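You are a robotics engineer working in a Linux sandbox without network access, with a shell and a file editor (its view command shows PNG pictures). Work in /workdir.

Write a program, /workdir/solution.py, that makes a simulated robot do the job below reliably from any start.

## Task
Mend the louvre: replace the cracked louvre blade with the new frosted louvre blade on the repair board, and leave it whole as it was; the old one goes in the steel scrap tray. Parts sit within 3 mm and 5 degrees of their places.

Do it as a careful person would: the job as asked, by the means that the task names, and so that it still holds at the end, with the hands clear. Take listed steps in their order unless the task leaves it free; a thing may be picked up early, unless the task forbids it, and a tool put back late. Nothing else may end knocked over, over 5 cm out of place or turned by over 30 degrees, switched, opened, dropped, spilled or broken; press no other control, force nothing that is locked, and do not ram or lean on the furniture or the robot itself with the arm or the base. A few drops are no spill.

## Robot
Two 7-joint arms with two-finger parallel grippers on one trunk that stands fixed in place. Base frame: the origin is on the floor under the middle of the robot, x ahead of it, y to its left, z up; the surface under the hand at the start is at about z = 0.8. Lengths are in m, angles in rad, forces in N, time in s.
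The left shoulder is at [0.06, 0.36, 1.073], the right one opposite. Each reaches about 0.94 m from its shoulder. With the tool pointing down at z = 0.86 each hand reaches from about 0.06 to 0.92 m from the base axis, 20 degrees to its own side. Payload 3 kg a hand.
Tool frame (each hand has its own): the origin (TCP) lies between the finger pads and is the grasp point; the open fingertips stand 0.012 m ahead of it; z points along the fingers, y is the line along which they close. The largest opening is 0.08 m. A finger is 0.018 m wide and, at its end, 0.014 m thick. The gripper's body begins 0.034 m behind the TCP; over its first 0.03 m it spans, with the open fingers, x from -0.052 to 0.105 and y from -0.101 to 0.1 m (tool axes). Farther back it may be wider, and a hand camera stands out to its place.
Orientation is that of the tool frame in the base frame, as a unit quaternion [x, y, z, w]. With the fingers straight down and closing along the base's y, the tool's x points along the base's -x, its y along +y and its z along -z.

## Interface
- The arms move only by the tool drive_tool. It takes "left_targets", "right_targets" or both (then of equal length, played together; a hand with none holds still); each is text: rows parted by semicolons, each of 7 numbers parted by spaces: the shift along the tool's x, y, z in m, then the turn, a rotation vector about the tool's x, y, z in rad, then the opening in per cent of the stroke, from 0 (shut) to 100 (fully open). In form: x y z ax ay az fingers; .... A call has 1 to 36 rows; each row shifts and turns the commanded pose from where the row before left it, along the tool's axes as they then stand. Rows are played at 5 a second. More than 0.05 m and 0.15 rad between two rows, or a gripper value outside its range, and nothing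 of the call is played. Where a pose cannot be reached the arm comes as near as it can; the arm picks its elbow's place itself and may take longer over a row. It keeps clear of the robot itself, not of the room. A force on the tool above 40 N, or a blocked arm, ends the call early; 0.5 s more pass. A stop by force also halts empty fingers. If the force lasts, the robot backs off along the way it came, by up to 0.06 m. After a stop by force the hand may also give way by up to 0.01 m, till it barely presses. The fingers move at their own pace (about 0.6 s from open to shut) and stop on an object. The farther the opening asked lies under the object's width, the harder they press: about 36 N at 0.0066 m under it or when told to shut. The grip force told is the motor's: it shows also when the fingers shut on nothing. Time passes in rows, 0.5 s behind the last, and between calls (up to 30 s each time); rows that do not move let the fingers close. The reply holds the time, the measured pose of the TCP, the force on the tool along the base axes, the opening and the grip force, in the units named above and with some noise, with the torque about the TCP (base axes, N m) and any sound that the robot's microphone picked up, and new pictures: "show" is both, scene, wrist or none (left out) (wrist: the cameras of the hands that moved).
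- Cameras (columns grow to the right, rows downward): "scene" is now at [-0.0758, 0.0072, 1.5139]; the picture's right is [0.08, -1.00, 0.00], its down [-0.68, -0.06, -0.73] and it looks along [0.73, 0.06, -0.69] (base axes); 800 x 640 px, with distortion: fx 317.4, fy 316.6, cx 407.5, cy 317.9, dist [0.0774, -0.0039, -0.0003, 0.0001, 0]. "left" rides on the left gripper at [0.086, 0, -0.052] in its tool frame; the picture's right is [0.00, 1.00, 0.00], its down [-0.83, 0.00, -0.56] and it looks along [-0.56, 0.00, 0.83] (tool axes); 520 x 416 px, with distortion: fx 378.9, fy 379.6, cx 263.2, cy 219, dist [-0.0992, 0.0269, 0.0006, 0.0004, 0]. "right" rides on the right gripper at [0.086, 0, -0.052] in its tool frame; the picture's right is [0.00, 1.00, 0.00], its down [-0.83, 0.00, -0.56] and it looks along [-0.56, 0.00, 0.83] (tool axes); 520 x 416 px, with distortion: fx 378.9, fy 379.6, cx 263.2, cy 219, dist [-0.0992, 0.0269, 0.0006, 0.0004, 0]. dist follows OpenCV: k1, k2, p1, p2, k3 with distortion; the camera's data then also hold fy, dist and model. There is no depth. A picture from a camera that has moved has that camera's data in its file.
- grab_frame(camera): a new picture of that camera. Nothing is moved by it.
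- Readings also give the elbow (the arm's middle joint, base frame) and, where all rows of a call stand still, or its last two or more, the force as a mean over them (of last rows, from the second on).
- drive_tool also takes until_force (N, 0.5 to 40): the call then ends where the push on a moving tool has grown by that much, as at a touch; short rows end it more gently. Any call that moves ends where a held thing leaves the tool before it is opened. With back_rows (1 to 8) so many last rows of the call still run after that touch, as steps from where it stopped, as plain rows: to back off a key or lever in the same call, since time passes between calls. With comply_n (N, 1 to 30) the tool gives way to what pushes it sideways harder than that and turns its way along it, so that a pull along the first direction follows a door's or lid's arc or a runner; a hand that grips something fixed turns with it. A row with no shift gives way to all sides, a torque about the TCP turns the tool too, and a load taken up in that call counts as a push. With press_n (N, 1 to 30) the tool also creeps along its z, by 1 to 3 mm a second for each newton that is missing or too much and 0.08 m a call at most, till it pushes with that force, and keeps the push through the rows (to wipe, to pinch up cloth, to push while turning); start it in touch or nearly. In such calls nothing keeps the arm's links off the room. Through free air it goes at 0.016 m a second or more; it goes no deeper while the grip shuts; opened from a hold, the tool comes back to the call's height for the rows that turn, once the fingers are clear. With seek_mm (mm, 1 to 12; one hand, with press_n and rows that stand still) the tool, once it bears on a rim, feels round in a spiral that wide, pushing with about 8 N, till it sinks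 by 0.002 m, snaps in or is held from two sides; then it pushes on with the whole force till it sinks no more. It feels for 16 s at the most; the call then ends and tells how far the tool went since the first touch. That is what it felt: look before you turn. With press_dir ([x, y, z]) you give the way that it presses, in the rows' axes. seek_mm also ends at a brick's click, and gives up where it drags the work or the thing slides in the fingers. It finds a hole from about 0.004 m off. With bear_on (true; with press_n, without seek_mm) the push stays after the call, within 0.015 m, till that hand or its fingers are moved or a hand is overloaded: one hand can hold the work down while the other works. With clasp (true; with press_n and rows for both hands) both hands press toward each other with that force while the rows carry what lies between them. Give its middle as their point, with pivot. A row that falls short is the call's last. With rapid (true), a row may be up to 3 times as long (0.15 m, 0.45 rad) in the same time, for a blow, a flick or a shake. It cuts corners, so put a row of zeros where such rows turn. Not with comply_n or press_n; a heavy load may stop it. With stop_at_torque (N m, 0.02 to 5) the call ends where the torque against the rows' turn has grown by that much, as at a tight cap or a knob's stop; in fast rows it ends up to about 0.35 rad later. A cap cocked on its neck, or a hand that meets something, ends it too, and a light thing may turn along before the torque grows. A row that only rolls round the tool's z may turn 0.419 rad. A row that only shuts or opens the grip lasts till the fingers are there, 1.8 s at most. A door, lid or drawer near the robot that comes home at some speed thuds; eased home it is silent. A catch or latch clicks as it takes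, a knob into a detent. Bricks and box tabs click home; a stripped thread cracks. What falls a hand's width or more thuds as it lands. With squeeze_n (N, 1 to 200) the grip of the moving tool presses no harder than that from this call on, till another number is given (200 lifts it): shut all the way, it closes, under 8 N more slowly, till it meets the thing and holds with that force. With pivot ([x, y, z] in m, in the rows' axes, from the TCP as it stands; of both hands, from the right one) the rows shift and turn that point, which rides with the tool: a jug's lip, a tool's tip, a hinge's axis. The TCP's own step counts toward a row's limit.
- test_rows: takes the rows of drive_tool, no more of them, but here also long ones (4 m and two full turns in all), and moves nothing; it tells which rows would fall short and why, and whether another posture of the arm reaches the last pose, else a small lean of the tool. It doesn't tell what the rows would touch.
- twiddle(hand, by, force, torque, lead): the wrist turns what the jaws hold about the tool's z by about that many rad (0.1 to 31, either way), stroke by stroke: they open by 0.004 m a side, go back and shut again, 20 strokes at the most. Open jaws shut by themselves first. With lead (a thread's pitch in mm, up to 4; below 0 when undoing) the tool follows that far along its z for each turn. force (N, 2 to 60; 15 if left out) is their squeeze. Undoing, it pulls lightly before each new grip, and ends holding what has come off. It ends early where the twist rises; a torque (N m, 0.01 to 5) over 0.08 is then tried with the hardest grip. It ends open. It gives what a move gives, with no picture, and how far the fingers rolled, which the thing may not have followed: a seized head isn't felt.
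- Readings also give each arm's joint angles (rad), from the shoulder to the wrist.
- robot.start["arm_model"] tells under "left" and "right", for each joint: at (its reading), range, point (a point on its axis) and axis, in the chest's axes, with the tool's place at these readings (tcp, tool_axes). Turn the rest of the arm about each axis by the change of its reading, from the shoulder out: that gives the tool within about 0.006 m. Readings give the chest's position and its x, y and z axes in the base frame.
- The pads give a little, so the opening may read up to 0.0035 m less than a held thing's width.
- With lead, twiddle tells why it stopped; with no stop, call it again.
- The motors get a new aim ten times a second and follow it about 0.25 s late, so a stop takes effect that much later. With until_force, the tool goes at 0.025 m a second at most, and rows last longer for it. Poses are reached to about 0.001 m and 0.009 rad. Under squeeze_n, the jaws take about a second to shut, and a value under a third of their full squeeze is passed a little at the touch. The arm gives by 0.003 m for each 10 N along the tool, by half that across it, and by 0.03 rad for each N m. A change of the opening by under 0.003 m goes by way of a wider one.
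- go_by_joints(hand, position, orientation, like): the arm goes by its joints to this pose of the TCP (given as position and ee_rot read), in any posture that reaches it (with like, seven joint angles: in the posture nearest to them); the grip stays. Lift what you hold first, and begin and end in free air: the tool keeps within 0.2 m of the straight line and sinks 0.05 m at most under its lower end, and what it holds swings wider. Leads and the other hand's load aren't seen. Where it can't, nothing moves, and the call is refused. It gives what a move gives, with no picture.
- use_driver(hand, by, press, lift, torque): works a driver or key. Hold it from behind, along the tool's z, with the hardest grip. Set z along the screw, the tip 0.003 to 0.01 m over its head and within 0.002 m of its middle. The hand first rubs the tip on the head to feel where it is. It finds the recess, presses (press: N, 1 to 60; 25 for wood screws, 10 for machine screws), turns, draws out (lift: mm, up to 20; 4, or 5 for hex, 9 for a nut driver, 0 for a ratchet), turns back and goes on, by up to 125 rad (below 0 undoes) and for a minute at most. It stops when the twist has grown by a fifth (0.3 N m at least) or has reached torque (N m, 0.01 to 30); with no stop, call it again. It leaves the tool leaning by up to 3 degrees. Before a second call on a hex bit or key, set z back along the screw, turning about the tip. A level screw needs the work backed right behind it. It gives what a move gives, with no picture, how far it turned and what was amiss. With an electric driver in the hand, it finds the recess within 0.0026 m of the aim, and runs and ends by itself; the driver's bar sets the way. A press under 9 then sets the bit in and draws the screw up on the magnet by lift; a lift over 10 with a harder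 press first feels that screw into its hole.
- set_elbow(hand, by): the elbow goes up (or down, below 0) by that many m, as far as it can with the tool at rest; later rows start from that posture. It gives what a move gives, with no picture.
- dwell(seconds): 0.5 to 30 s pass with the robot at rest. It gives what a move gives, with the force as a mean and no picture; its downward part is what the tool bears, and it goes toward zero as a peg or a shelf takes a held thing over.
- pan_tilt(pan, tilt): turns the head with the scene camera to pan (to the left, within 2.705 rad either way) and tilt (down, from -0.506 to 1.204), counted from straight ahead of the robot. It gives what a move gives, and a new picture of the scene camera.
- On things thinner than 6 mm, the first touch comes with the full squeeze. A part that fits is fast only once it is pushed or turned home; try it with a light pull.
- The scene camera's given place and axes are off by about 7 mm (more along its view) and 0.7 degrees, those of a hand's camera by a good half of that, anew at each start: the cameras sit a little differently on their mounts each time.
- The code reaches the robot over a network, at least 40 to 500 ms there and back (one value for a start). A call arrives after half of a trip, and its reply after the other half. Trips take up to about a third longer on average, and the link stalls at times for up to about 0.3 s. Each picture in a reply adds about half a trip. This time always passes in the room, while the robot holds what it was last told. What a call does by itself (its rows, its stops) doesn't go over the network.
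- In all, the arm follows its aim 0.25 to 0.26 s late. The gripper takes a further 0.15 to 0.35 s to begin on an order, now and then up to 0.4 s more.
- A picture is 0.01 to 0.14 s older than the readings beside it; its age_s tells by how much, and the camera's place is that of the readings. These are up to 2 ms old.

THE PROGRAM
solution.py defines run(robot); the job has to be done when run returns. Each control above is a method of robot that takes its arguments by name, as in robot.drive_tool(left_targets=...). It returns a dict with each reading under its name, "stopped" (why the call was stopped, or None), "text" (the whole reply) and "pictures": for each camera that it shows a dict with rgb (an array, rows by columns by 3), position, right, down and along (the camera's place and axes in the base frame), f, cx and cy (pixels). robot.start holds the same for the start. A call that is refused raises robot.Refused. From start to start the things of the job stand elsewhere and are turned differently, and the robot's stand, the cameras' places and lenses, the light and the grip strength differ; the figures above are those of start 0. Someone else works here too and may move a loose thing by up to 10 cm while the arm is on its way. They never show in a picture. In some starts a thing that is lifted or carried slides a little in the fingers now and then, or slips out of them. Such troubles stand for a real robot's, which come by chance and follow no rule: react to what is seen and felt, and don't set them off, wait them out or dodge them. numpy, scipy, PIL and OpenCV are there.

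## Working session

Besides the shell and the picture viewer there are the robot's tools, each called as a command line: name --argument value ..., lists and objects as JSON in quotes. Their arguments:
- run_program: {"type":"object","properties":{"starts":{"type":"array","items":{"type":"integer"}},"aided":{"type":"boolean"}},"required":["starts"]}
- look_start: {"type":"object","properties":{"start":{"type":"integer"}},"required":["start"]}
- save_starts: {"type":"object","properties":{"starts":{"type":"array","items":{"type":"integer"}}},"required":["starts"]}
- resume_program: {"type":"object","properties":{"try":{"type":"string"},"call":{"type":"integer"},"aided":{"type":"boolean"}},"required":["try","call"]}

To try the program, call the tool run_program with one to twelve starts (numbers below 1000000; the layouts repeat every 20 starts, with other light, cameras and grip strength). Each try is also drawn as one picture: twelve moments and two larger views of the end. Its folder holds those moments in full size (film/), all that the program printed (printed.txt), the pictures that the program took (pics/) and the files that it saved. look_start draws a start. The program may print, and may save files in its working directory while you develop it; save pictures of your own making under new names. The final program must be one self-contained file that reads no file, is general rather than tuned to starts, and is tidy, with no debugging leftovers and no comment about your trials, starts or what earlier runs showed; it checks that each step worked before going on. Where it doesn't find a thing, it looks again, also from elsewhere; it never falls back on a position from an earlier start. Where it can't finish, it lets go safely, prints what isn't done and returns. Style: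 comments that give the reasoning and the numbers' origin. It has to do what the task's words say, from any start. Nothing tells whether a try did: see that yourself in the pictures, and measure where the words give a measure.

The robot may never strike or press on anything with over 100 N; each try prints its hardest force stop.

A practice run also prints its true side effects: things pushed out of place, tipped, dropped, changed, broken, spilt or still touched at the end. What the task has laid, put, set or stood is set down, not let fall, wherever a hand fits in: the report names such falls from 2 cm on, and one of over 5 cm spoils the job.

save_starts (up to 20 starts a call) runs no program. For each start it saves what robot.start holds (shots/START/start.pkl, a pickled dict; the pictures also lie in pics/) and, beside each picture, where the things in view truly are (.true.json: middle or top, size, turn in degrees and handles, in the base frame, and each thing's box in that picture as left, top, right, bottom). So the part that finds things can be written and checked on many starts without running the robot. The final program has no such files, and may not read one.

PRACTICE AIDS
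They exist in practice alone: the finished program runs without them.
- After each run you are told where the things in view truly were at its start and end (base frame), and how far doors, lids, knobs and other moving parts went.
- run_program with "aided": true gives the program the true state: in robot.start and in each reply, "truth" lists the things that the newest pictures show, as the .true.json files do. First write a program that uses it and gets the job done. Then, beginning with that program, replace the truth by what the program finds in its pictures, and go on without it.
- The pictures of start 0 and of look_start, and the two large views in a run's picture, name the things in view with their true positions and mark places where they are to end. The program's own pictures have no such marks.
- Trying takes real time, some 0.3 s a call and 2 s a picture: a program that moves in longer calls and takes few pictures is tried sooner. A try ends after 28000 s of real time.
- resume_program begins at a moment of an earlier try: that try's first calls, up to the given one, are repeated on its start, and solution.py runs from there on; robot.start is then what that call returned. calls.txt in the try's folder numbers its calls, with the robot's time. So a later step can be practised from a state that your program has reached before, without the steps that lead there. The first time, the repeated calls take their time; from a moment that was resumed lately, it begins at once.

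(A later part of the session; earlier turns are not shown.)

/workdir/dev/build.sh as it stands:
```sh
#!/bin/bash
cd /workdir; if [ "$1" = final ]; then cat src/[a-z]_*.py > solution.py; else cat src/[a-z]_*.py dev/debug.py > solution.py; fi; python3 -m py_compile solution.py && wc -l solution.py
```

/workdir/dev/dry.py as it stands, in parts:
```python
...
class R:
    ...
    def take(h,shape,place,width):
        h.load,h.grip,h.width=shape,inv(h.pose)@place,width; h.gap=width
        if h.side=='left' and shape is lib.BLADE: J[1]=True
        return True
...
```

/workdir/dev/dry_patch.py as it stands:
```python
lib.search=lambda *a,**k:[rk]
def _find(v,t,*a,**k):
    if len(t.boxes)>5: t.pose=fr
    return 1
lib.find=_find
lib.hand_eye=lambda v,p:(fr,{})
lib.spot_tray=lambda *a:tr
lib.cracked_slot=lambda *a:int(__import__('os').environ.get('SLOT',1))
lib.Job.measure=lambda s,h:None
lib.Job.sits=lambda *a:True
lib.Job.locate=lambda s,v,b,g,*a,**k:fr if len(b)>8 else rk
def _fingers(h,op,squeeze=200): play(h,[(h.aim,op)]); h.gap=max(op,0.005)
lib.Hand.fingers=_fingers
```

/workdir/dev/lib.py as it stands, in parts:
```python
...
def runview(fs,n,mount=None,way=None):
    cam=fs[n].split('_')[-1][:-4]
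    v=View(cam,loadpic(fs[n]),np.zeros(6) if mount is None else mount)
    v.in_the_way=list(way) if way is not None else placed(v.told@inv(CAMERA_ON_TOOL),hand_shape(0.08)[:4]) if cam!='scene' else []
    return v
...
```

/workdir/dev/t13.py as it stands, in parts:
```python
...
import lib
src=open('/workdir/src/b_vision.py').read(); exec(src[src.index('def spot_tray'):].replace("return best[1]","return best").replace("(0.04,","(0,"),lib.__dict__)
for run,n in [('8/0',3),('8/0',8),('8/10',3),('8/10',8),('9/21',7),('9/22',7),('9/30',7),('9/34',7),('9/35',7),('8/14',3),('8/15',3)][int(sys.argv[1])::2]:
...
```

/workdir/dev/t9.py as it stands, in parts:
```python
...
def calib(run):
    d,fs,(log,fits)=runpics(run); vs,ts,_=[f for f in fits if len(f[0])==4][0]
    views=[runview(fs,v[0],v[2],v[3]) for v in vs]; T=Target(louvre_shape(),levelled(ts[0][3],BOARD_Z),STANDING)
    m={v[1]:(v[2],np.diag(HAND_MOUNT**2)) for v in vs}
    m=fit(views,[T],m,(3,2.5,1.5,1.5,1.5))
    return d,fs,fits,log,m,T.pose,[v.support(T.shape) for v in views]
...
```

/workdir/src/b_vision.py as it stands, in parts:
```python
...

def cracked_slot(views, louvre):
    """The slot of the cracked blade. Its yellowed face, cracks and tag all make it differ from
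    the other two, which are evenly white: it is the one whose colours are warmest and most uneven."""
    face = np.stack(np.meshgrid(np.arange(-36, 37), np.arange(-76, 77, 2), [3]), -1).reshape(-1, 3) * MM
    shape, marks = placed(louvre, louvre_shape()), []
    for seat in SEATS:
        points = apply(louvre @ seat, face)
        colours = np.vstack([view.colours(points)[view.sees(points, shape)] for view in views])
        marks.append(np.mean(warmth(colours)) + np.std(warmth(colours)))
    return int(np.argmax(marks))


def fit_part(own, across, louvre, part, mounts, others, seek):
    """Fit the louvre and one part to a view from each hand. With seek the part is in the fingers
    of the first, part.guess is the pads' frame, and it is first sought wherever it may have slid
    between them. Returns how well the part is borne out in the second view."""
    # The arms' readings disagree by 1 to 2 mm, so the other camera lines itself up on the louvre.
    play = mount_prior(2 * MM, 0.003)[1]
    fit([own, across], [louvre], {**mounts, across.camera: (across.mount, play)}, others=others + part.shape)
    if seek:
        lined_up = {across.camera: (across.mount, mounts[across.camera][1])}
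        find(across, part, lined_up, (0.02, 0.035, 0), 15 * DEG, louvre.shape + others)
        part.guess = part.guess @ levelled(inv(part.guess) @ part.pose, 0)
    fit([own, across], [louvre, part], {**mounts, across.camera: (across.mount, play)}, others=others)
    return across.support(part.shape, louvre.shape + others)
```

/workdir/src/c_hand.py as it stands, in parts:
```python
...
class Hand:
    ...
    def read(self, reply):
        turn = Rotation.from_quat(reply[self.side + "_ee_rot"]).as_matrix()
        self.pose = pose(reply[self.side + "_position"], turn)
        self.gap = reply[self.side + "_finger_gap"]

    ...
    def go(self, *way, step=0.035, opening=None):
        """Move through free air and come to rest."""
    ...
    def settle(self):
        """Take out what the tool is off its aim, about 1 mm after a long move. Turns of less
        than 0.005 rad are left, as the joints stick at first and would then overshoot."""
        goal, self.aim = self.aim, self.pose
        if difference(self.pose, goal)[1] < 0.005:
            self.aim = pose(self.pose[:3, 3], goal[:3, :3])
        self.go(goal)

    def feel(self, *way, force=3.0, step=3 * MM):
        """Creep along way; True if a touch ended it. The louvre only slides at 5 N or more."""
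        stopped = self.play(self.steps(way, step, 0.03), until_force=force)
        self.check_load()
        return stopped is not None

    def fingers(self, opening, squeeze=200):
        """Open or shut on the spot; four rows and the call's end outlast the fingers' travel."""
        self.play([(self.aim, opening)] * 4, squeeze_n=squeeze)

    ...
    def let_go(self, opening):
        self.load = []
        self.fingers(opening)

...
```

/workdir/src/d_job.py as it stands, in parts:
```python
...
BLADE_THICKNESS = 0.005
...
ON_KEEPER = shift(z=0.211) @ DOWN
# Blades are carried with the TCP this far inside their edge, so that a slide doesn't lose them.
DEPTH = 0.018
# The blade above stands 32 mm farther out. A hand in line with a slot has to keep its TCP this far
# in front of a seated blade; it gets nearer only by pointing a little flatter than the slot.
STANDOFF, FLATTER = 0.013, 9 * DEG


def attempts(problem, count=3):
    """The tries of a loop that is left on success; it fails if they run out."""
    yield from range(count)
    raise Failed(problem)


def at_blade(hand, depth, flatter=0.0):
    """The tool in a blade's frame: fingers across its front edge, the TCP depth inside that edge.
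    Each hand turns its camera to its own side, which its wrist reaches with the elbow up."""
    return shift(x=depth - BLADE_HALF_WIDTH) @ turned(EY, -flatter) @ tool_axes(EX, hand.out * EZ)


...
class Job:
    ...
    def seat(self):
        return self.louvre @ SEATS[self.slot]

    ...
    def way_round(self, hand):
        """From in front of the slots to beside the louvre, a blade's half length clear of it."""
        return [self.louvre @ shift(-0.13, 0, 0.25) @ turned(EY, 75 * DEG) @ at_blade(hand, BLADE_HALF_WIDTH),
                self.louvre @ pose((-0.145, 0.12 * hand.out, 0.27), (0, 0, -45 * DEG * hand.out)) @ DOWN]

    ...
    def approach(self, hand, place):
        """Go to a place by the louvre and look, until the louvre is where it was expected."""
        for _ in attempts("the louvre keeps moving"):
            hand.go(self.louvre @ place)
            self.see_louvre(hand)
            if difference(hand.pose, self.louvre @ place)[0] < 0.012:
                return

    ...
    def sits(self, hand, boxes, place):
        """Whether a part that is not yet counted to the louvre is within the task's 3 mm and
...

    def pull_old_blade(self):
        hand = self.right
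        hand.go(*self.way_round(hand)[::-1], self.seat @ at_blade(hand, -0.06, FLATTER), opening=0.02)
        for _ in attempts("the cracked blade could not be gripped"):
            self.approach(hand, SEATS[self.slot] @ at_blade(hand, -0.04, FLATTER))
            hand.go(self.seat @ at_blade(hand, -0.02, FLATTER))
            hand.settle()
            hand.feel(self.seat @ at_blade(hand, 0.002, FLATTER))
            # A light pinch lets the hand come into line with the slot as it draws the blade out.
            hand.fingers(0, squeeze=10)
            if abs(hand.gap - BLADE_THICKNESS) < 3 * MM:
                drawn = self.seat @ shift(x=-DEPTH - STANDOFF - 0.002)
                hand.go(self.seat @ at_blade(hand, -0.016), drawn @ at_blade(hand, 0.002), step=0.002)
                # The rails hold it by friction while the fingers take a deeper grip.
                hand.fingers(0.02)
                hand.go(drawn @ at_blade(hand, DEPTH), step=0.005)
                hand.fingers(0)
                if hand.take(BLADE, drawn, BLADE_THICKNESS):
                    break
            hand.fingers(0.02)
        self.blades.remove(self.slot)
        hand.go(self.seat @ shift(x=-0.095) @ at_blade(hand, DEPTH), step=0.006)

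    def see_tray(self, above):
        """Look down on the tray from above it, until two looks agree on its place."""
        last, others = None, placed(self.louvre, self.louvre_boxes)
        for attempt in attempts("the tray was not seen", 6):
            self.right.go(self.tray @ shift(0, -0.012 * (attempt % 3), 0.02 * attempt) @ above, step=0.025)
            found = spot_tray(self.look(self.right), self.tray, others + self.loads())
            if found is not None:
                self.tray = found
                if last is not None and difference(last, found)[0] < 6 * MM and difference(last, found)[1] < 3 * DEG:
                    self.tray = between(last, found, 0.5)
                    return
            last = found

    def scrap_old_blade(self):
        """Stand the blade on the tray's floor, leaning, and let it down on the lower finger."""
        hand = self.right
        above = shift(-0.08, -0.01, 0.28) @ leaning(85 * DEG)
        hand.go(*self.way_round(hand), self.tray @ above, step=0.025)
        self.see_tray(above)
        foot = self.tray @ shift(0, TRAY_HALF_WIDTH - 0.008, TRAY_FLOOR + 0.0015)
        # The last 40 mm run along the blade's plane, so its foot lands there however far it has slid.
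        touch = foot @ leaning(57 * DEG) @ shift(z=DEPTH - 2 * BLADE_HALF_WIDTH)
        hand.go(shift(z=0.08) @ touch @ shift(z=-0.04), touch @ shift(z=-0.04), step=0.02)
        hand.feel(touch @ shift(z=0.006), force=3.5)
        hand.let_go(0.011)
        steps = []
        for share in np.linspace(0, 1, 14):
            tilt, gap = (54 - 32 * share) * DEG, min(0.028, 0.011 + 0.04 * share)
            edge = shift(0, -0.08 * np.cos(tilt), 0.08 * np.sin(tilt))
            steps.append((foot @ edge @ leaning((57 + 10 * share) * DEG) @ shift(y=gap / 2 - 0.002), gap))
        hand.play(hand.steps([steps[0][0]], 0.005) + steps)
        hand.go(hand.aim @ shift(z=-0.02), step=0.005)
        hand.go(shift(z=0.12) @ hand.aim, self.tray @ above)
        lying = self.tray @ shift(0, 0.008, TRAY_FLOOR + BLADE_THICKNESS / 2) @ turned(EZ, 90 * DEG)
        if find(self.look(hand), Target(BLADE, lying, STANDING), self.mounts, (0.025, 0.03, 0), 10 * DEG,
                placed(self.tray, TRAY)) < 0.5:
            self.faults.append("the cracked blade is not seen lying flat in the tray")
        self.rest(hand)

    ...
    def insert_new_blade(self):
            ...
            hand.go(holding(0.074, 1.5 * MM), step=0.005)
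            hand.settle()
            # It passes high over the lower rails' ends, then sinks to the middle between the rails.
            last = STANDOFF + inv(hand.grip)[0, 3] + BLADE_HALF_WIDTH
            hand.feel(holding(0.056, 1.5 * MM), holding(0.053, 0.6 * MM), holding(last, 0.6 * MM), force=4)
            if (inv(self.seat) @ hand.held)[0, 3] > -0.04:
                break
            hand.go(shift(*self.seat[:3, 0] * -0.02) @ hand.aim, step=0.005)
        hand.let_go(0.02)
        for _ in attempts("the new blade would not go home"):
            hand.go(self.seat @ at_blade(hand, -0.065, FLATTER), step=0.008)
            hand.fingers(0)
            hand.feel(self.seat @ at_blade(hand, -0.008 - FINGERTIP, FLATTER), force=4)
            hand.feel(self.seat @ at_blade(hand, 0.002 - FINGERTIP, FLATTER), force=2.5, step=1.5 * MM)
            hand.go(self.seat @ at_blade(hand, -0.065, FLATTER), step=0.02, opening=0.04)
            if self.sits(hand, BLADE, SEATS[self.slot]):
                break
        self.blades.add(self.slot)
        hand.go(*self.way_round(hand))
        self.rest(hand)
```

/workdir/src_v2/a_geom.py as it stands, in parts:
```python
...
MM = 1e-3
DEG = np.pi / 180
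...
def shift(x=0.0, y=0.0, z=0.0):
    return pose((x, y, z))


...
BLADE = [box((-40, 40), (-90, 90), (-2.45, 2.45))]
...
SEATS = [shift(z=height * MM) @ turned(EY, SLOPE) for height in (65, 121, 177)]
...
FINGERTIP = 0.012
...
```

```bash
cd /workdir/dev && cat t9.py; cat > t16.py <<'E'
from t9 import *
import lib
src=open('/workdir/src/b_vision.py').read(); exec(src[src.index('def cracked_slot'):src.index('def fit_part')].replace("return int(np.argmax(marks))","return np.array(marks)*100"),lib.__dict__)
for run in ['9/21','9/22','9/30','9/34','9/35','8/0']:
    d,fs,fits,log,m,L,sup=calib(run)
    vs=[runview(fs,n,m[fs[n].split('_')[-1][:-4]][0]) for n in (1,3)]
    print(run,lib.cracked_slot(vs,L))
E
OMP_NUM_THREADS=1 python3 t16.py
```

```text
# replay calibration and per-view louvre fits
from lib import *
def state(t):
    cs=[b[0][:3,3] for b in t[0]]; has=lambda c:any(np.linalg.norm(c-x)<2e-3 for x in cs)
    return tuple(k for k in range(3) if has(SEATS[k][:3,3])),has(placed(KEEPER_SEAT,KEEPER)[0][0][:3,3])
def calib(run):
    d,fs,(log,fits)=runpics(run); vs,ts,_=[f for f in fits if len(f[0])==4][0]
    views=[runview(fs,v[0],v[2],v[3]) for v in vs]; T=Target(louvre_shape(),levelled(ts[0][3],BOARD_Z),STANDING)
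    m={v[1]:(v[2],np.diag(HAND_MOUNT**2)) for v in vs}
    m=fit(views,[T],m,(3,2.5,1.5,1.5,1.5))
    return d,fs,fits,log,m,T.pose,[v.support(T.shape) for v in views]
if __name__=='__main__':
  for run in sys.argv[1:]:
    d,fs,fits,log,m,L,sup=calib(run); print(run,xyy(L)-xyy(truth(int(run.split('/')[1]))[0]),round(L[2,3]*1e3,2),np.round(sup,2)); use={}
    for vs,ts,oth in fits:
        for t in ts:
            if len(t[0])>=20:
                for v in vs: use[v[0]]=(v,t,list(oth)+[b for u in ts if u is not t for b in placed(u[3],u[0])])
    out=[]
    for n,(v,t,oth) in sorted(use.items()):
        V=runview(fs,n,m[v[1]][0],v[3]); T=Target(louvre_shape(*state(t)),L,STANDING); fit([V],[T],m,others=oth); e=six(inv(L)@T.pose)
        out.append('%d%s %.1f %.1f %.0f s%.2f'%(n,v[1][0],e[0],e[1],e[5],V.support(T.shape,oth)))
    print('    ',' | '.join(out))
9/21 [0.49 5.83 0.54]
9/22 [-0.8   4.03 -0.8 ]
9/30 [1.87 6.76 1.93]
9/34 [-0.62  4.36 -0.94]
9/35 [1.47 6.13 1.72]
8/0 [1.22 5.73 1.78]
```

```bash
cd /workdir && sed -i 's/above = shift(-0.08, -0.01, 0.28)/above = shift(-0.08, -0.015, 0.30)/' src/d_job.py && dev/build.sh
```

```text
1131 solution.py
```

run_program --starts '[37,30,33,38]' --aided true

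```text
start 37: the program ran to its end; ended at 142 s after 55 calls; force stops 0; side effects: vent keeper is still touched; picture: runs/011_start37/film.png
truly, at the start (base frame, m): louvre frame middle [0.568, 0.192, 0.933], turned -107.0 degrees; frosted louvre blade middle [0.568, 0.192, 0.874], turned -107.0 degrees; frosted louvre blade middle [0.601, 0.354, 0.857], turned -3.0 degrees; frosted louvre blade middle [0.568, 0.192, 0.986], turned -107.0 degrees; red keeper bar middle [0.53, 0.138, 0.956], turned -107.0 degrees; cracked louvre blade middle [0.568, 0.192, 0.93], turned -107.0 degrees; steel scrap tray top [0.581, -0.066, 0.813], turned -93.0 degrees; steel scrap tray middle [0.581, -0.066, 0.826], turned -93.0 degrees; leaflet middle [0.89, 0.064, 0.933], turned -86.0 degrees
truly, at the end (base frame, m): louvre frame middle [0.568, 0.192, 0.933], turned -107.0 degrees; frosted louvre blade middle [0.568, 0.192, 0.874], turned -107.0 degrees; frosted louvre blade middle [0.601, 0.354, 0.857], turned -3.0 degrees; frosted louvre blade middle [0.568, 0.192, 0.986], turned -107.0 degrees; red keeper bar middle [0.522, 0.421, 1.088], turned -132.0 degrees; cracked louvre blade middle [0.568, 0.192, 0.93], turned -107.0 degrees; steel scrap tray top [0.581, -0.066, 0.813], turned -93.0 degrees; repair board middle [0.591, 0.139, 0.819], turned -93.0 degrees; steel scrap tray middle [0.581, -0.066, 0.826], turned -93.0 degrees; stacked glass square middle [0.822, 0.365, 0.938], turned -89.0 degrees; stacked glass square middle [0.824, 0.364, 0.953], turned -89.0 degrees; stacked glass square middle [0.822, 0.365, 0.923], turned -89.0 degrees; stacked glass square middle [0.823, 0.366, 0.933], turned -89.0 degrees; stacked glass square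 middle [0.824, 0.365, 0.948], turned -89.0 degrees; stacked glass square middle [0.821, 0.366, 0.919], turned -88.0 degrees; stacked glass square middle [0.824, 0.366, 0.943], turned -89.0 degrees
Not done: the cracked blade could not be gripped

start 30: the program ran to its end; ended at 128 s after 55 calls; force stops 0; side effects: vent keeper is still touched; picture: runs/011_start30/film.png
truly, at the start (base frame, m): louvre frame middle [0.339, -0.006, 0.933], turned -99.0 degrees; frosted louvre blade middle [0.339, -0.006, 0.874], turned -99.0 degrees; frosted louvre blade middle [0.359, 0.177, 0.857], turned 2.0 degrees; frosted louvre blade middle [0.339, -0.006, 0.986], turned -99.0 degrees; red keeper bar middle [0.308, -0.064, 0.956], turned -99.0 degrees; cracked louvre blade middle [0.339, -0.006, 0.93], turned -99.0 degrees; steel scrap tray top [0.376, -0.243, 0.813], turned -88.0 degrees; top square of the stack middle [0.625, 0.215, 0.973], turned -89.0 degrees; stacked glass square middle [0.627, 0.215, 0.968], turned -90.0 degrees; stacked glass square middle [0.624, 0.217, 0.963], turned -90.0 degrees; stacked glass square middle [0.624, 0.216, 0.958], turned -90.0 degrees; stacked glass square middle [0.624, 0.214, 0.953], turned -89.0 degrees; stacked glass square middle [0.624, 0.215, 0.948], turned -89.0 degrees; stacked glass square middle [0.624, 0.215, 0.943], turned -89.0 degrees; stacked glass square middle [0.622, 0.215, 0.938], turned -89.0 degrees; stacked glass square middle [0.623, 0.215, 0.933], turned -89.0 degrees
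truly, at the end (base frame, m): louvre frame middle [0.339, -0.006, 0.933], turned -99.0 degrees; frosted louvre blade middle [0.339, -0.006, 0.874], turned -99.0 degrees; frosted louvre blade middle [0.359, 0.177, 0.857], turned 2.0 degrees; frosted louvre blade middle [0.339, -0.006, 0.986], turned -99.0 degrees; red keeper bar middle [0.263, 0.214, 1.089], turned -125.0 degrees; cracked louvre blade middle [0.339, -0.006, 0.93], turned -99.0 degrees; steel scrap tray top [0.376, -0.243, 0.813], turned -88.0 degrees; repair board middle [0.368, -0.038, 0.819], turned -88.0 degrees; steel scrap tray middle [0.376, -0.243, 0.826], turned -88.0 degrees; stacked glass square middle [0.622, 0.215, 0.938], turned -89.0 degrees; stacked glass square middle [0.624, 0.214, 0.953], turned -89.0 degrees; stacked glass square middle [0.622, 0.215, 0.923], turned -89.0 degrees; stacked glass square middle [0.623, 0.215, 0.933], turned -89.0 degrees; stacked glass square middle [0.624, 0.215, 0.948], turned -89.0 degrees; stacked glass square middle [0.621, 0.216, 0.919], turned -88.0 degrees; stacked glass square middle [0.624, 0.215, 0.943], turned -89.0 degrees
Not done: the cracked blade could not be gripped

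start 33: the program ran to its end; ended at 136 s after 55 calls; force stops 0; side effects: vent keeper is still touched; picture: runs/011_start33/film.png
truly, at the start (base frame, m): louvre frame middle [0.381, -0.118, 0.933], turned -105.0 degrees; frosted louvre blade middle [0.382, -0.118, 0.874], turned -105.0 degrees; frosted louvre blade middle [0.386, 0.084, 0.857], turned 1.0 degrees; frosted louvre blade middle [0.382, -0.118, 0.986], turned -105.0 degrees; red keeper bar middle [0.345, -0.172, 0.956], turned -105.0 degrees; cracked louvre blade middle [0.382, -0.118, 0.93], turned -105.0 degrees; steel scrap tray top [0.393, -0.336, 0.813], turned -89.0 degrees; top square of the stack middle [0.625, 0.166, 0.973], turned -89.0 degrees; stacked glass square middle [0.627, 0.165, 0.968], turned -90.0 degrees; stacked glass square middle [0.624, 0.167, 0.963], turned -90.0 degrees; stacked glass square middle [0.624, 0.166, 0.958], turned -90.0 degrees; stacked glass square middle [0.624, 0.164, 0.953], turned -89.0 degrees; stacked glass square middle [0.624, 0.165, 0.948], turned -89.0 degrees; stacked glass square middle [0.624, 0.166, 0.943], turned -89.0 degrees; stacked glass square middle [0.622, 0.165, 0.938], turned -89.0 degrees; stacked glass square middle [0.623, 0.166, 0.933], turned -89.0 degrees
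truly, at the end (base frame, m): louvre frame middle [0.381, -0.118, 0.933], turned -105.0 degrees; frosted louvre blade middle [0.382, -0.118, 0.874], turned -105.0 degrees; frosted louvre blade middle [0.386, 0.084, 0.857], turned 1.0 degrees; frosted louvre blade middle [0.382, -0.118, 0.986], turned -105.0 degrees; red keeper bar middle [0.327, 0.105, 1.088], turned -130.0 degrees; cracked louvre blade middle [0.382, -0.117, 0.93], turned -105.0 degrees; steel scrap tray top [0.393, -0.336, 0.813], turned -89.0 degrees; repair board middle [0.39, -0.131, 0.819], turned -89.0 degrees; steel scrap tray middle [0.393, -0.336, 0.826], turned -89.0 degrees; leaflet middle [0.688, -0.193, 0.933], turned -96.0 degrees; top square of the stack middle [0.625, 0.166, 0.973], turned -89.0 degrees; stacked glass square middle [0.627, 0.165, 0.968], turned -90.0 degrees; stacked glass square middle [0.622, 0.165, 0.938], turned -89.0 degrees; stacked glass square middle [0.622, 0.165, 0.923], turned -89.0 degrees; stacked glass square middle [0.623, 0.166, 0.933], turned -89.0 degrees; stacked glass square middle [0.621, 0.166, 0.919], turned -88.0 degrees
Not done: the cracked blade could not be gripped

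start 38: the program ran to its end; ended at 127 s after 55 calls; force stops 0; side effects: vent keeper is still touched; picture: runs/011_start38/film.png
truly, at the start (base frame, m): louvre frame middle [0.363, -0.017, 0.933], turned -106.0 degrees; frosted louvre blade middle [0.363, -0.017, 0.874], turned -106.0 degrees; frosted louvre blade middle [0.351, 0.148, 0.857], turned 3.0 degrees; frosted louvre blade middle [0.363, -0.017, 0.986], turned -106.0 degrees; red keeper bar middle [0.325, -0.07, 0.956], turned -106.0 degrees; cracked louvre blade middle [0.363, -0.017, 0.93], turned -106.0 degrees; steel scrap tray top [0.375, -0.271, 0.813], turned -87.0 degrees; top square of the stack middle [0.625, 0.166, 0.973], turned -89.0 degrees; stacked glass square middle [0.627, 0.165, 0.968], turned -90.0 degrees; stacked glass square middle [0.624, 0.167, 0.963], turned -90.0 degrees; stacked glass square middle [0.624, 0.166, 0.958], turned -90.0 degrees; stacked glass square middle [0.624, 0.164, 0.953], turned -89.0 degrees; stacked glass square middle [0.624, 0.165, 0.948], turned -89.0 degrees; stacked glass square middle [0.624, 0.166, 0.943], turned -89.0 degrees; stacked glass square middle [0.622, 0.165, 0.938], turned -89.0 degrees; stacked glass square middle [0.623, 0.166, 0.933], turned -89.0 degrees
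truly, at the end (base frame, m): louvre frame middle [0.363, -0.017, 0.933], turned -106.0 degrees; frosted louvre blade middle [0.363, -0.017, 0.874], turned -106.0 degrees; frosted louvre blade middle [0.351, 0.148, 0.857], turned 3.0 degrees; frosted louvre blade middle [0.363, -0.017, 0.986], turned -106.0 degrees; red keeper bar middle [0.311, 0.21, 1.078], turned -132.0 degrees; cracked louvre blade middle [0.363, -0.017, 0.93], turned -106.0 degrees; steel scrap tray top [0.375, -0.271, 0.813], turned -87.0 degrees; repair board middle [0.364, -0.067, 0.819], turned -87.0 degrees; steel scrap tray middle [0.375, -0.271, 0.826], turned -87.0 degrees; stacked glass square middle [0.622, 0.165, 0.938], turned -89.0 degrees; stacked glass square middle [0.624, 0.164, 0.953], turned -89.0 degrees; stacked glass square middle [0.622, 0.165, 0.923], turned -89.0 degrees; stacked glass square middle [0.623, 0.166, 0.933], turned -89.0 degrees; stacked glass square middle [0.624, 0.165, 0.948], turned -89.0 degrees; stacked glass square middle [0.621, 0.166, 0.919], turned -88.0 degrees; stacked glass square middle [0.624, 0.166, 0.958], turned -90.0 degrees
Not done: the cracked blade could not be gripped
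```

```bash
cd /workdir && grep pull_old runs/011_start30/dbg.txt | cut -c1-200 | head -14;  grep pull_old runs/011_start37/dbg.txt | cut -c1-200 | head -13; cd dev;  OMP_NUM_THREADS=1 python3 show.py 11/30 5 6 7 -s1 -c3
```

```text
#22 t70.8 pull_old_blade:891 r rows 26 at [259.4  10.8 987.1] err [-0.8 -0.9  0.1 -1.1  0.3  3.2] F [-0.1, 0.0, -0.5] gap 0.0198 q [ 0.  -0.7  1.4  2.7 -0.6  0.7  0.5] 
#23 t71.8 pull_old_blade:893/approach:758 r rows 2 at [275.    8.4 974.4] err [-1.1  0.5  0.1 -1.2  1.8  5.6] F [-0.4, -0.5, -0.1] gap 0.0198 q [-0.  -0.7  1.4  2.7 -0.7  0.6  0.5] 
   fit pull_old_blade:893/approach:759 ['r6'] 21 at [340.42  -3.93 807.76] -9.73 moved [ 0.9 -0.1 -0.2  1.8 -1.3 -1.2] sup [0.84] 0.1s
#25 t73.1 pull_old_blade:894 r rows 2 at [291.8   5.3 962.5] err [-0.9  1.   0.1 -1.2  0.7  5. ] F [-0.5, -0.4, -1.0] gap 0.0198 q [-0.1 -0.8  1.5  2.7 -0.7  0.6  0.6] 
#26 t74.0 pull_old_blade:895 r rows 2 at [292.6   5.  964.4] err [-0.7 -1.1  0.  -2.5  4.4 -2.4] F [0.6, -0.6, 0.2] gap 0.0198 q [-0.1 -0.8  1.5  2.7 -0.7  0.6  0.5] 
#27 t76.2 pull_old_blade:896 r rows 8 at [309.8   1.7 952. ] err [-0.4 -1.1 -0.5 -2.5  4.4 -2.4] F [0.2, 0.5, -0.6] gap 0.0198 q [-0.2 -0.8  1.5  2.7 -0.7  0.5  0.6] 
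#28 t78.8 pull_old_blade:898 r rows 4 at [309.3   1.7 951.3] err [ -0.3  -0.2  -0.7 -12.5   3.3  -5.6] F [-3.3, 0.5, 0.4] gap 0.0065 q [-0.2 -0.8  1.5  2.7 -0.7  0.5  0.6] 
#29 t83.1 pull_old_blade:901 r rows 19 at [284.3   5.6 971.5] err [ 0.1 -2.2 -0.   1.7 -4.7 -4.5] F [-0.1, 0.3, -2.3] gap 0.0049 q [-0.  -0.6  1.3  2.7 -0.6  0.6  0.4] 
#30 t84.7 pull_old_blade:903 r rows 4 at [284.3   5.6 971.5] err [ 0.1 -2.2 -0.   1.7 -4.7 -4.5] F [-0.7, -0.9, 0.4] gap 0.0199 q [-0.  -0.6  1.3  2.7 -0.6  0.6  0.4] 
#31 t86.2 pull_old_blade:904 r rows 5 at [295.2   3.  962.2] err [ 0.8 -1.  -1.5  1.7 -4.7 -4.5] F [0.2, -0.2, 0.5] gap 0.0199 q [-0.1 -0.6  1.4  2.7 -0.7  0.5  0.5] 
#32 t88.0 pull_old_blade:905 r rows 4 at [295.2   3.  962.2] err [ 0.8 -1.  -1.5  1.7 -4.7 -4.5] F [0.7, 0.7, 0.7] gap 0.0 q [-0.1 -0.6  1.4  2.7 -0.7  0.5  0.5] 
#33 t89.6 pull_old_blade:908 r rows 4 at [295.2   3.  962.2] err [ 0.8 -1.  -1.5  1.7 -4.7 -4.5] F [0.7, -0.4, -0.6] gap 0.02 q [-0.1 -0.6  1.4  2.7 -0.7  0.5  0.5] 
#34 t90.7 pull_old_blade:893/approach:758 r rows 3 at [276.3   7.  975.9] err [ 0.1 -1.1 -0.  -1.7 -3.1 -1. ] F [1.4, 0.0, 0.9] gap 0.02 q [-0.  -0.7  1.4  2.7 -0.7  0.6  0.5] 
   fit pull_old_blade:893/approach:759 ['r7'] 21 at [340.09  -4.28 807.98] -9.76 moved [-0.3 -0.4 -0.   0.9 -0.1 -0.6] sup [0.79] 0.1s
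#22 t74.6 pull_old_blade:891 r rows 24 at [490.  217.5 986.3] err [-0.2  0.5 -0.9 -0.   1.3 -0.1] F [-1.0, 0.2, -0.1] gap 0.0203 q [ 1.1  0.6  0.   1.6 -1.3  1.2  0.6] 
#23 t75.9 pull_old_blade:893/approach:758 r rows 2 at [506.2 212.3 974.8] err [-0.   0.2 -0.3  0.3 -0.3  2.8] F [-0.7, -0.3, 0.0] gap 0.0203 q [ 1.1  0.6 -0.   1.6 -1.3  1.2  0.6] 
   fit pull_old_blade:893/approach:759 ['r6'] 21 at [569.01 193.27 807.67] -17.37 moved [-0.3  0.4 -0.3  0.5 -0.7 -2.6] sup [0.73] 0.1s
#25 t77.9 pull_old_blade:894 r rows 2 at [522.2 207.2 964. ] err [ 0.7 -0.7  0.  -0.  -1.1 -1.2] F [0.5, 0.0, -1.1] gap 0.0203 q [ 1.1  0.7 -0.   1.6 -1.3  1.2  0.6] 
#26 t79.2 pull_old_blade:895 r rows 2 at [521.7 208.2 963.5] err [-0.1  0.1 -0.5 -0.  -1.1 -1.2] F [0.0, -0.7, -0.1] gap 0.0203 q [ 1.1  0.7 -0.   1.6 -1.3  1.2  0.6] 
#27 t81.6 pull_old_blade:896 r rows 8 at [539.6 202.9 950.9] err [-0.4 -0.2  0.1  0.2 -2.6  1.6] F [0.1, 0.3, 0.9] gap 0.0203 q [ 1.1  0.7 -0.   1.5 -1.3  1.1  0.6] 
#28 t84.5 pull_old_blade:898 r rows 4 at [539.3 203.1 950.4] err [-0.5  0.4  0.  -8.2 -2.5 -2.8] F [-1.5, 0.1, -0.1] gap 0.0065 q [ 1.1  0.7 -0.   1.5 -1.3  1.1  0.6] 
#29 t89.0 pull_old_blade:901 r rows 18 at [513.8 211.3 968.7] err [-0.7  0.8  0.7  3.7 -1.4  0.3] F [1.2, -1.1, 1.4] gap 0.0051 q [ 1.1  0.6  0.   1.6 -1.2  1.1  0.5] 
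#30 t91.1 pull_old_blade:903 r rows 4 at [513.  211.7 968.5] err [-0.9  1.5  0.   3.7 -1.4  0.3] F [-0.5, 0.6, -0.2] gap 0.0202 q [ 1.1  0.6  0.   1.6 -1.2  1.1  0.5] 
#31 t92.9 pull_old_blade:904 r rows 5 at [525.  208.1 960.1] err [-1.   1.2 -0.9  3.7 -1.4  0.3] F [-0.1, 0.5, 0.7] gap 0.0202 q [ 1.   0.7  0.   1.6 -1.2  1.1  0.5] 
#32 t95.0 pull_old_blade:905 r rows 4 at [524.9 208.1 960.2] err [-1.   1.1 -1.   3.7 -1.4  0.3] F [-0.2, -0.3, 0.0] gap 0.0 q [ 1.   0.7  0.   1.6 -1.2  1.1  0.5] 
#33 t97.1 pull_old_blade:908 r rows 4 at [524.9 208.1 960.2] err [-1.   1.1 -1.   3.7 -1.4  0.3] F [1.2, 0.2, 0.7] gap 0.0202 q [ 1.   0.7  0.   1.6 -1.2  1.1  0.5] 
#34 t98.6 pull_old_blade:893/approach:758 r rows 3 at [507.  213.8 975.1] err [-1.1 -0.3  0.1 -1.6 -0.6 -3.5] F [-0.3, -0.9, -0.1] gap 0.0202 q [ 1.1  0.7 -0.   1.6 -1.3  1.2  0.6] 
```

View /workdir/runs/011_start30/film.png

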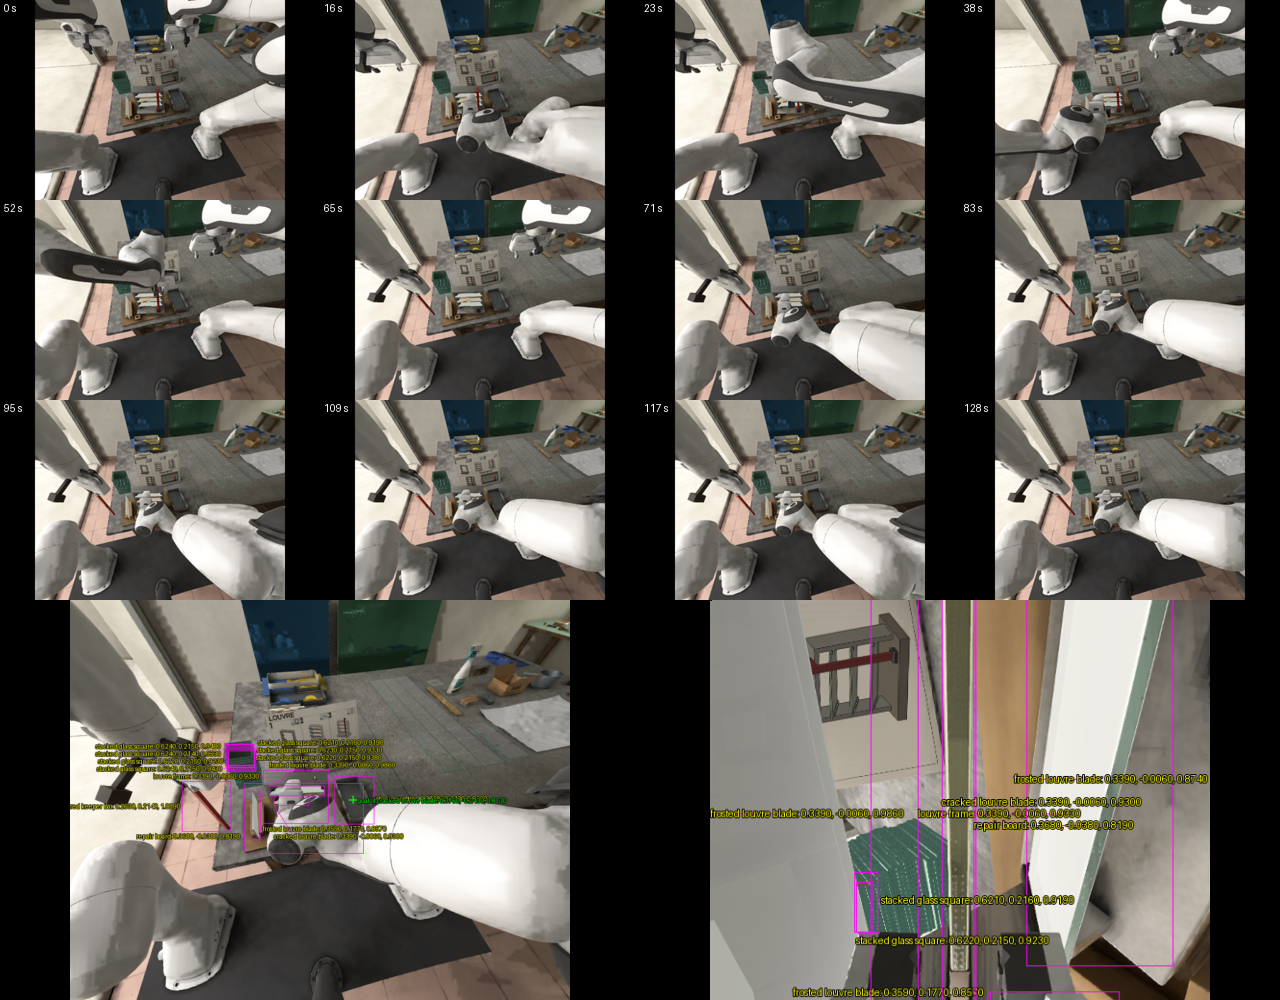

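```bash
cd /workdir && python3 - <<'E'
p='/workdir/src/d_job.py'; s=open(p).read()
a=s.index('# Blades are carried'); b=s.index('def attempts')
s=s[:a]+'''# Blades are carried with the TCP this far inside their edge, so that a slide doesn't lose them.
DEPTH = 0.015
# The blade above and the frame's head overhang a slot. A hand in line with the slot has to keep its
# TCP this far in front of the seated blade; it reaches DEPTH only by pointing flatter than the slot.
STANDOFF, FLATTER = 0.015, 20 * DEG
# So light a pinch lets the hand turn against a blade in the rails, and still holds its 1.7 N.
PINCH = 6


'''+s[b:]
a=s.index('    def pull_old_blade'); b=s.index('    def see_tray')
s=s[:a]+'''    def pull_old_blade(self):
        hand = self.right
        hand.go(*self.way_round(hand)[::-1], self.seat @ at_blade(hand, -0.06, FLATTER / 2), opening=0.025)
        for _ in attempts("the cracked blade could not be gripped"):
            self.approach(hand, SEATS[self.slot] @ at_blade(hand, -0.04, FLATTER / 2))
            hand.go(self.seat @ at_blade(hand, -0.02, FLATTER))
            hand.settle()
            if hand.feel(self.seat @ at_blade(hand, DEPTH, FLATTER)):
                hand.go(shift(*self.seat[:3, 0] * -0.003) @ hand.aim)
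            hand.fingers(0, squeeze=PINCH)
            if hand.gap > BLADE_THICKNESS - 3 * MM:
                drawn = self.seat @ shift(x=-DEPTH - STANDOFF)
                hand.go(drawn @ at_blade(hand, DEPTH), step=0.002)
                hand.fingers(0)
                if hand.take(BLADE, drawn, BLADE_THICKNESS):
                    break
            hand.fingers(0.025)
        self.blades.remove(self.slot)
        hand.go(self.seat @ shift(x=-0.095) @ at_blade(hand, DEPTH), step=0.006)

'''+s[b:]
a=s.index('        hand.let_go(0.02)\n'); b=s.index('        self.blades.add(self.slot)')
s=s[:a]+'''        # A blade that is let go runs down its rails by itself, so it is led to within 2 mm of home.
        hand.load = []
        hand.fingers(0, squeeze=PINCH)
        hand.go(self.seat @ at_blade(hand, min(last - STANDOFF - 0.002, DEPTH), FLATTER), step=0.002)
        hand.let_go(0.025)
        clear = at_blade(hand, -0.05, FLATTER / 2)
        for attempt in attempts("the new blade would not go home"):
            if attempt:
                hand.fingers(0)
                hand.feel(self.seat @ at_blade(hand, 0.002 - FINGERTIP, FLATTER / 2), step=1.5 * MM)
            hand.go(self.seat @ at_blade(hand, -0.02, FLATTER), self.seat @ clear, step=0.01)
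            if self.sits(hand, BLADE, SEATS[self.slot]):
                break
'''+s[b:]
open(p,'w').write(s)
E
sed -i 's/^def _fingers.*/def _fingers(h,op,squeeze=200): play(h,[(h.aim,op)]); h.gap=max(op,0.005)/' dev/dry_patch.py; cd dev; OMP_NUM_THREADS=1 python3 dry.py 10 15 13 2 | grep -E 'pull|insert' | cut -c1-170; cd ..; dev/build.sh
```

```text
pull_old_blade:898 r body-louvre {10: 5, 15: 5, 13: 5, 2: 5} | if hand.feel(self.seat @ at_blade(hand, DEPTH, FLA
pull_old_blade:900 r body-louvre {10: 5, 15: 5, 13: 5, 2: 5} | hand.fingers(0, squeeze=PINCH)
pull_old_blade:903 r body-louvre {10: 6, 15: 6, 13: 6, 2: 6} | hand.go(drawn @ at_blade(hand, DEPTH), step=0.002)
pull_old_blade:904 r body-louvre {10: 6, 15: 6, 13: 6, 2: 6} | hand.fingers(0)
pull_old_blade:909 r load {10: 1, 15: 1, 13: 1, 2: 1} | hand.go(self.seat @ shift(x=-0.095) @ at_blade(han
insert_new_blade:1021 l load {10: 8, 15: 8, 13: 8, 2: 8} | hand.go(holding(0.076, 1.5 * MM), step=0.006)
insert_new_blade:1023 l load {10: 6, 15: 6, 13: 6, 2: 6} | hand.go(holding(0.074, 1.5 * MM), step=0.005)
insert_new_blade:1024 l load {10: 6, 15: 6, 13: 6, 2: 6} | hand.settle()
insert_new_blade:1027 l load {10: 1, 15: 1, 13: 1, 2: 1} | hand.feel(holding(0.056, 1.5 * MM), holding(0.053,
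insert_new_blade:1027 l body-louvre {10: 6, 15: 6, 13: 6, 2: 6} | hand.feel(holding(0.056, 1.5 * MM), holding(0.053,
insert_new_blade:1033 l body-louvre {10: 6, 15: 6, 13: 6, 2: 6} | hand.fingers(0, squeeze=PINCH)
insert_new_blade:1034 l body-louvre {10: 6, 15: 6, 13: 6, 2: 6} | hand.go(self.seat @ at_blade(hand, min(last - STAN
insert_new_blade:1035 l body-louvre {10: 6, 15: 6, 13: 6, 2: 6} | hand.let_go(0.025)
1134 solution.py
```

run_program --starts '[30]' --aided true

```text
start 30: the program ran to its end; ended at 193 s after 80 calls; force stops 0; side effects: vent blade1 is still touched; vent keeper is still touched; picture: runs/012_start30/film.png
truly, at the start (base frame, m): louvre frame middle [0.339, -0.006, 0.933], turned -99.0 degrees; frosted louvre blade middle [0.339, -0.006, 0.874], turned -99.0 degrees; frosted louvre blade middle [0.359, 0.177, 0.857], turned 2.0 degrees; frosted louvre blade middle [0.339, -0.006, 0.986], turned -99.0 degrees; red keeper bar middle [0.308, -0.064, 0.956], turned -99.0 degrees; cracked louvre blade middle [0.339, -0.006, 0.93], turned -99.0 degrees; steel scrap tray top [0.376, -0.243, 0.813], turned -88.0 degrees; top square of the stack middle [0.625, 0.215, 0.973], turned -89.0 degrees; stacked glass square middle [0.627, 0.215, 0.968], turned -90.0 degrees; stacked glass square middle [0.624, 0.217, 0.963], turned -90.0 degrees; stacked glass square middle [0.624, 0.216, 0.958], turned -90.0 degrees; stacked glass square middle [0.624, 0.214, 0.953], turned -89.0 degrees; stacked glass square middle [0.624, 0.215, 0.948], turned -89.0 degrees; stacked glass square middle [0.624, 0.215, 0.943], turned -89.0 degrees; stacked glass square middle [0.622, 0.215, 0.938], turned -89.0 degrees; stacked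 glass square middle [0.623, 0.215, 0.933], turned -89.0 degrees
truly, at the end (base frame, m): louvre frame middle [0.339, -0.006, 0.933], turned -99.0 degrees; frosted louvre blade middle [0.339, -0.006, 0.874], turned -99.0 degrees; frosted louvre blade middle [0.317, 0.176, 0.858], turned 2.0 degrees; frosted louvre blade middle [0.339, -0.006, 0.986], turned -99.0 degrees; red keeper bar middle [0.196, -0.186, 1.089], turned -75.0 degrees; cracked louvre blade middle [0.372, -0.227, 0.815], turned -178.0 degrees; steel scrap tray top [0.376, -0.241, 0.813], turned -88.0 degrees; repair board middle [0.368, -0.038, 0.819], turned -88.0 degrees; stacked glass square middle [0.617, 0.216, 0.836], turned -87.0 degrees; stacked glass square middle [0.62, 0.215, 0.899], turned -89.0 degrees; stacked glass square middle [0.618, 0.216, 0.841], turned -89.0 degrees; stacked glass square middle [0.62, 0.216, 0.889], turned -89.0 degrees; stacked glass square middle [0.617, 0.217, 0.831], turned -89.0 degrees; stacked glass square middle [0.62, 0.216, 0.904], turned -89.0 degrees; stacked glass square middle [0.617, 0.215, 0.826], turned -88.0 degrees; stacked glass square middle [0.621, 0.215, 0.894], turned -89.0 degrees
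Not done: the left hand did not get where it was sent (out of reach)
```

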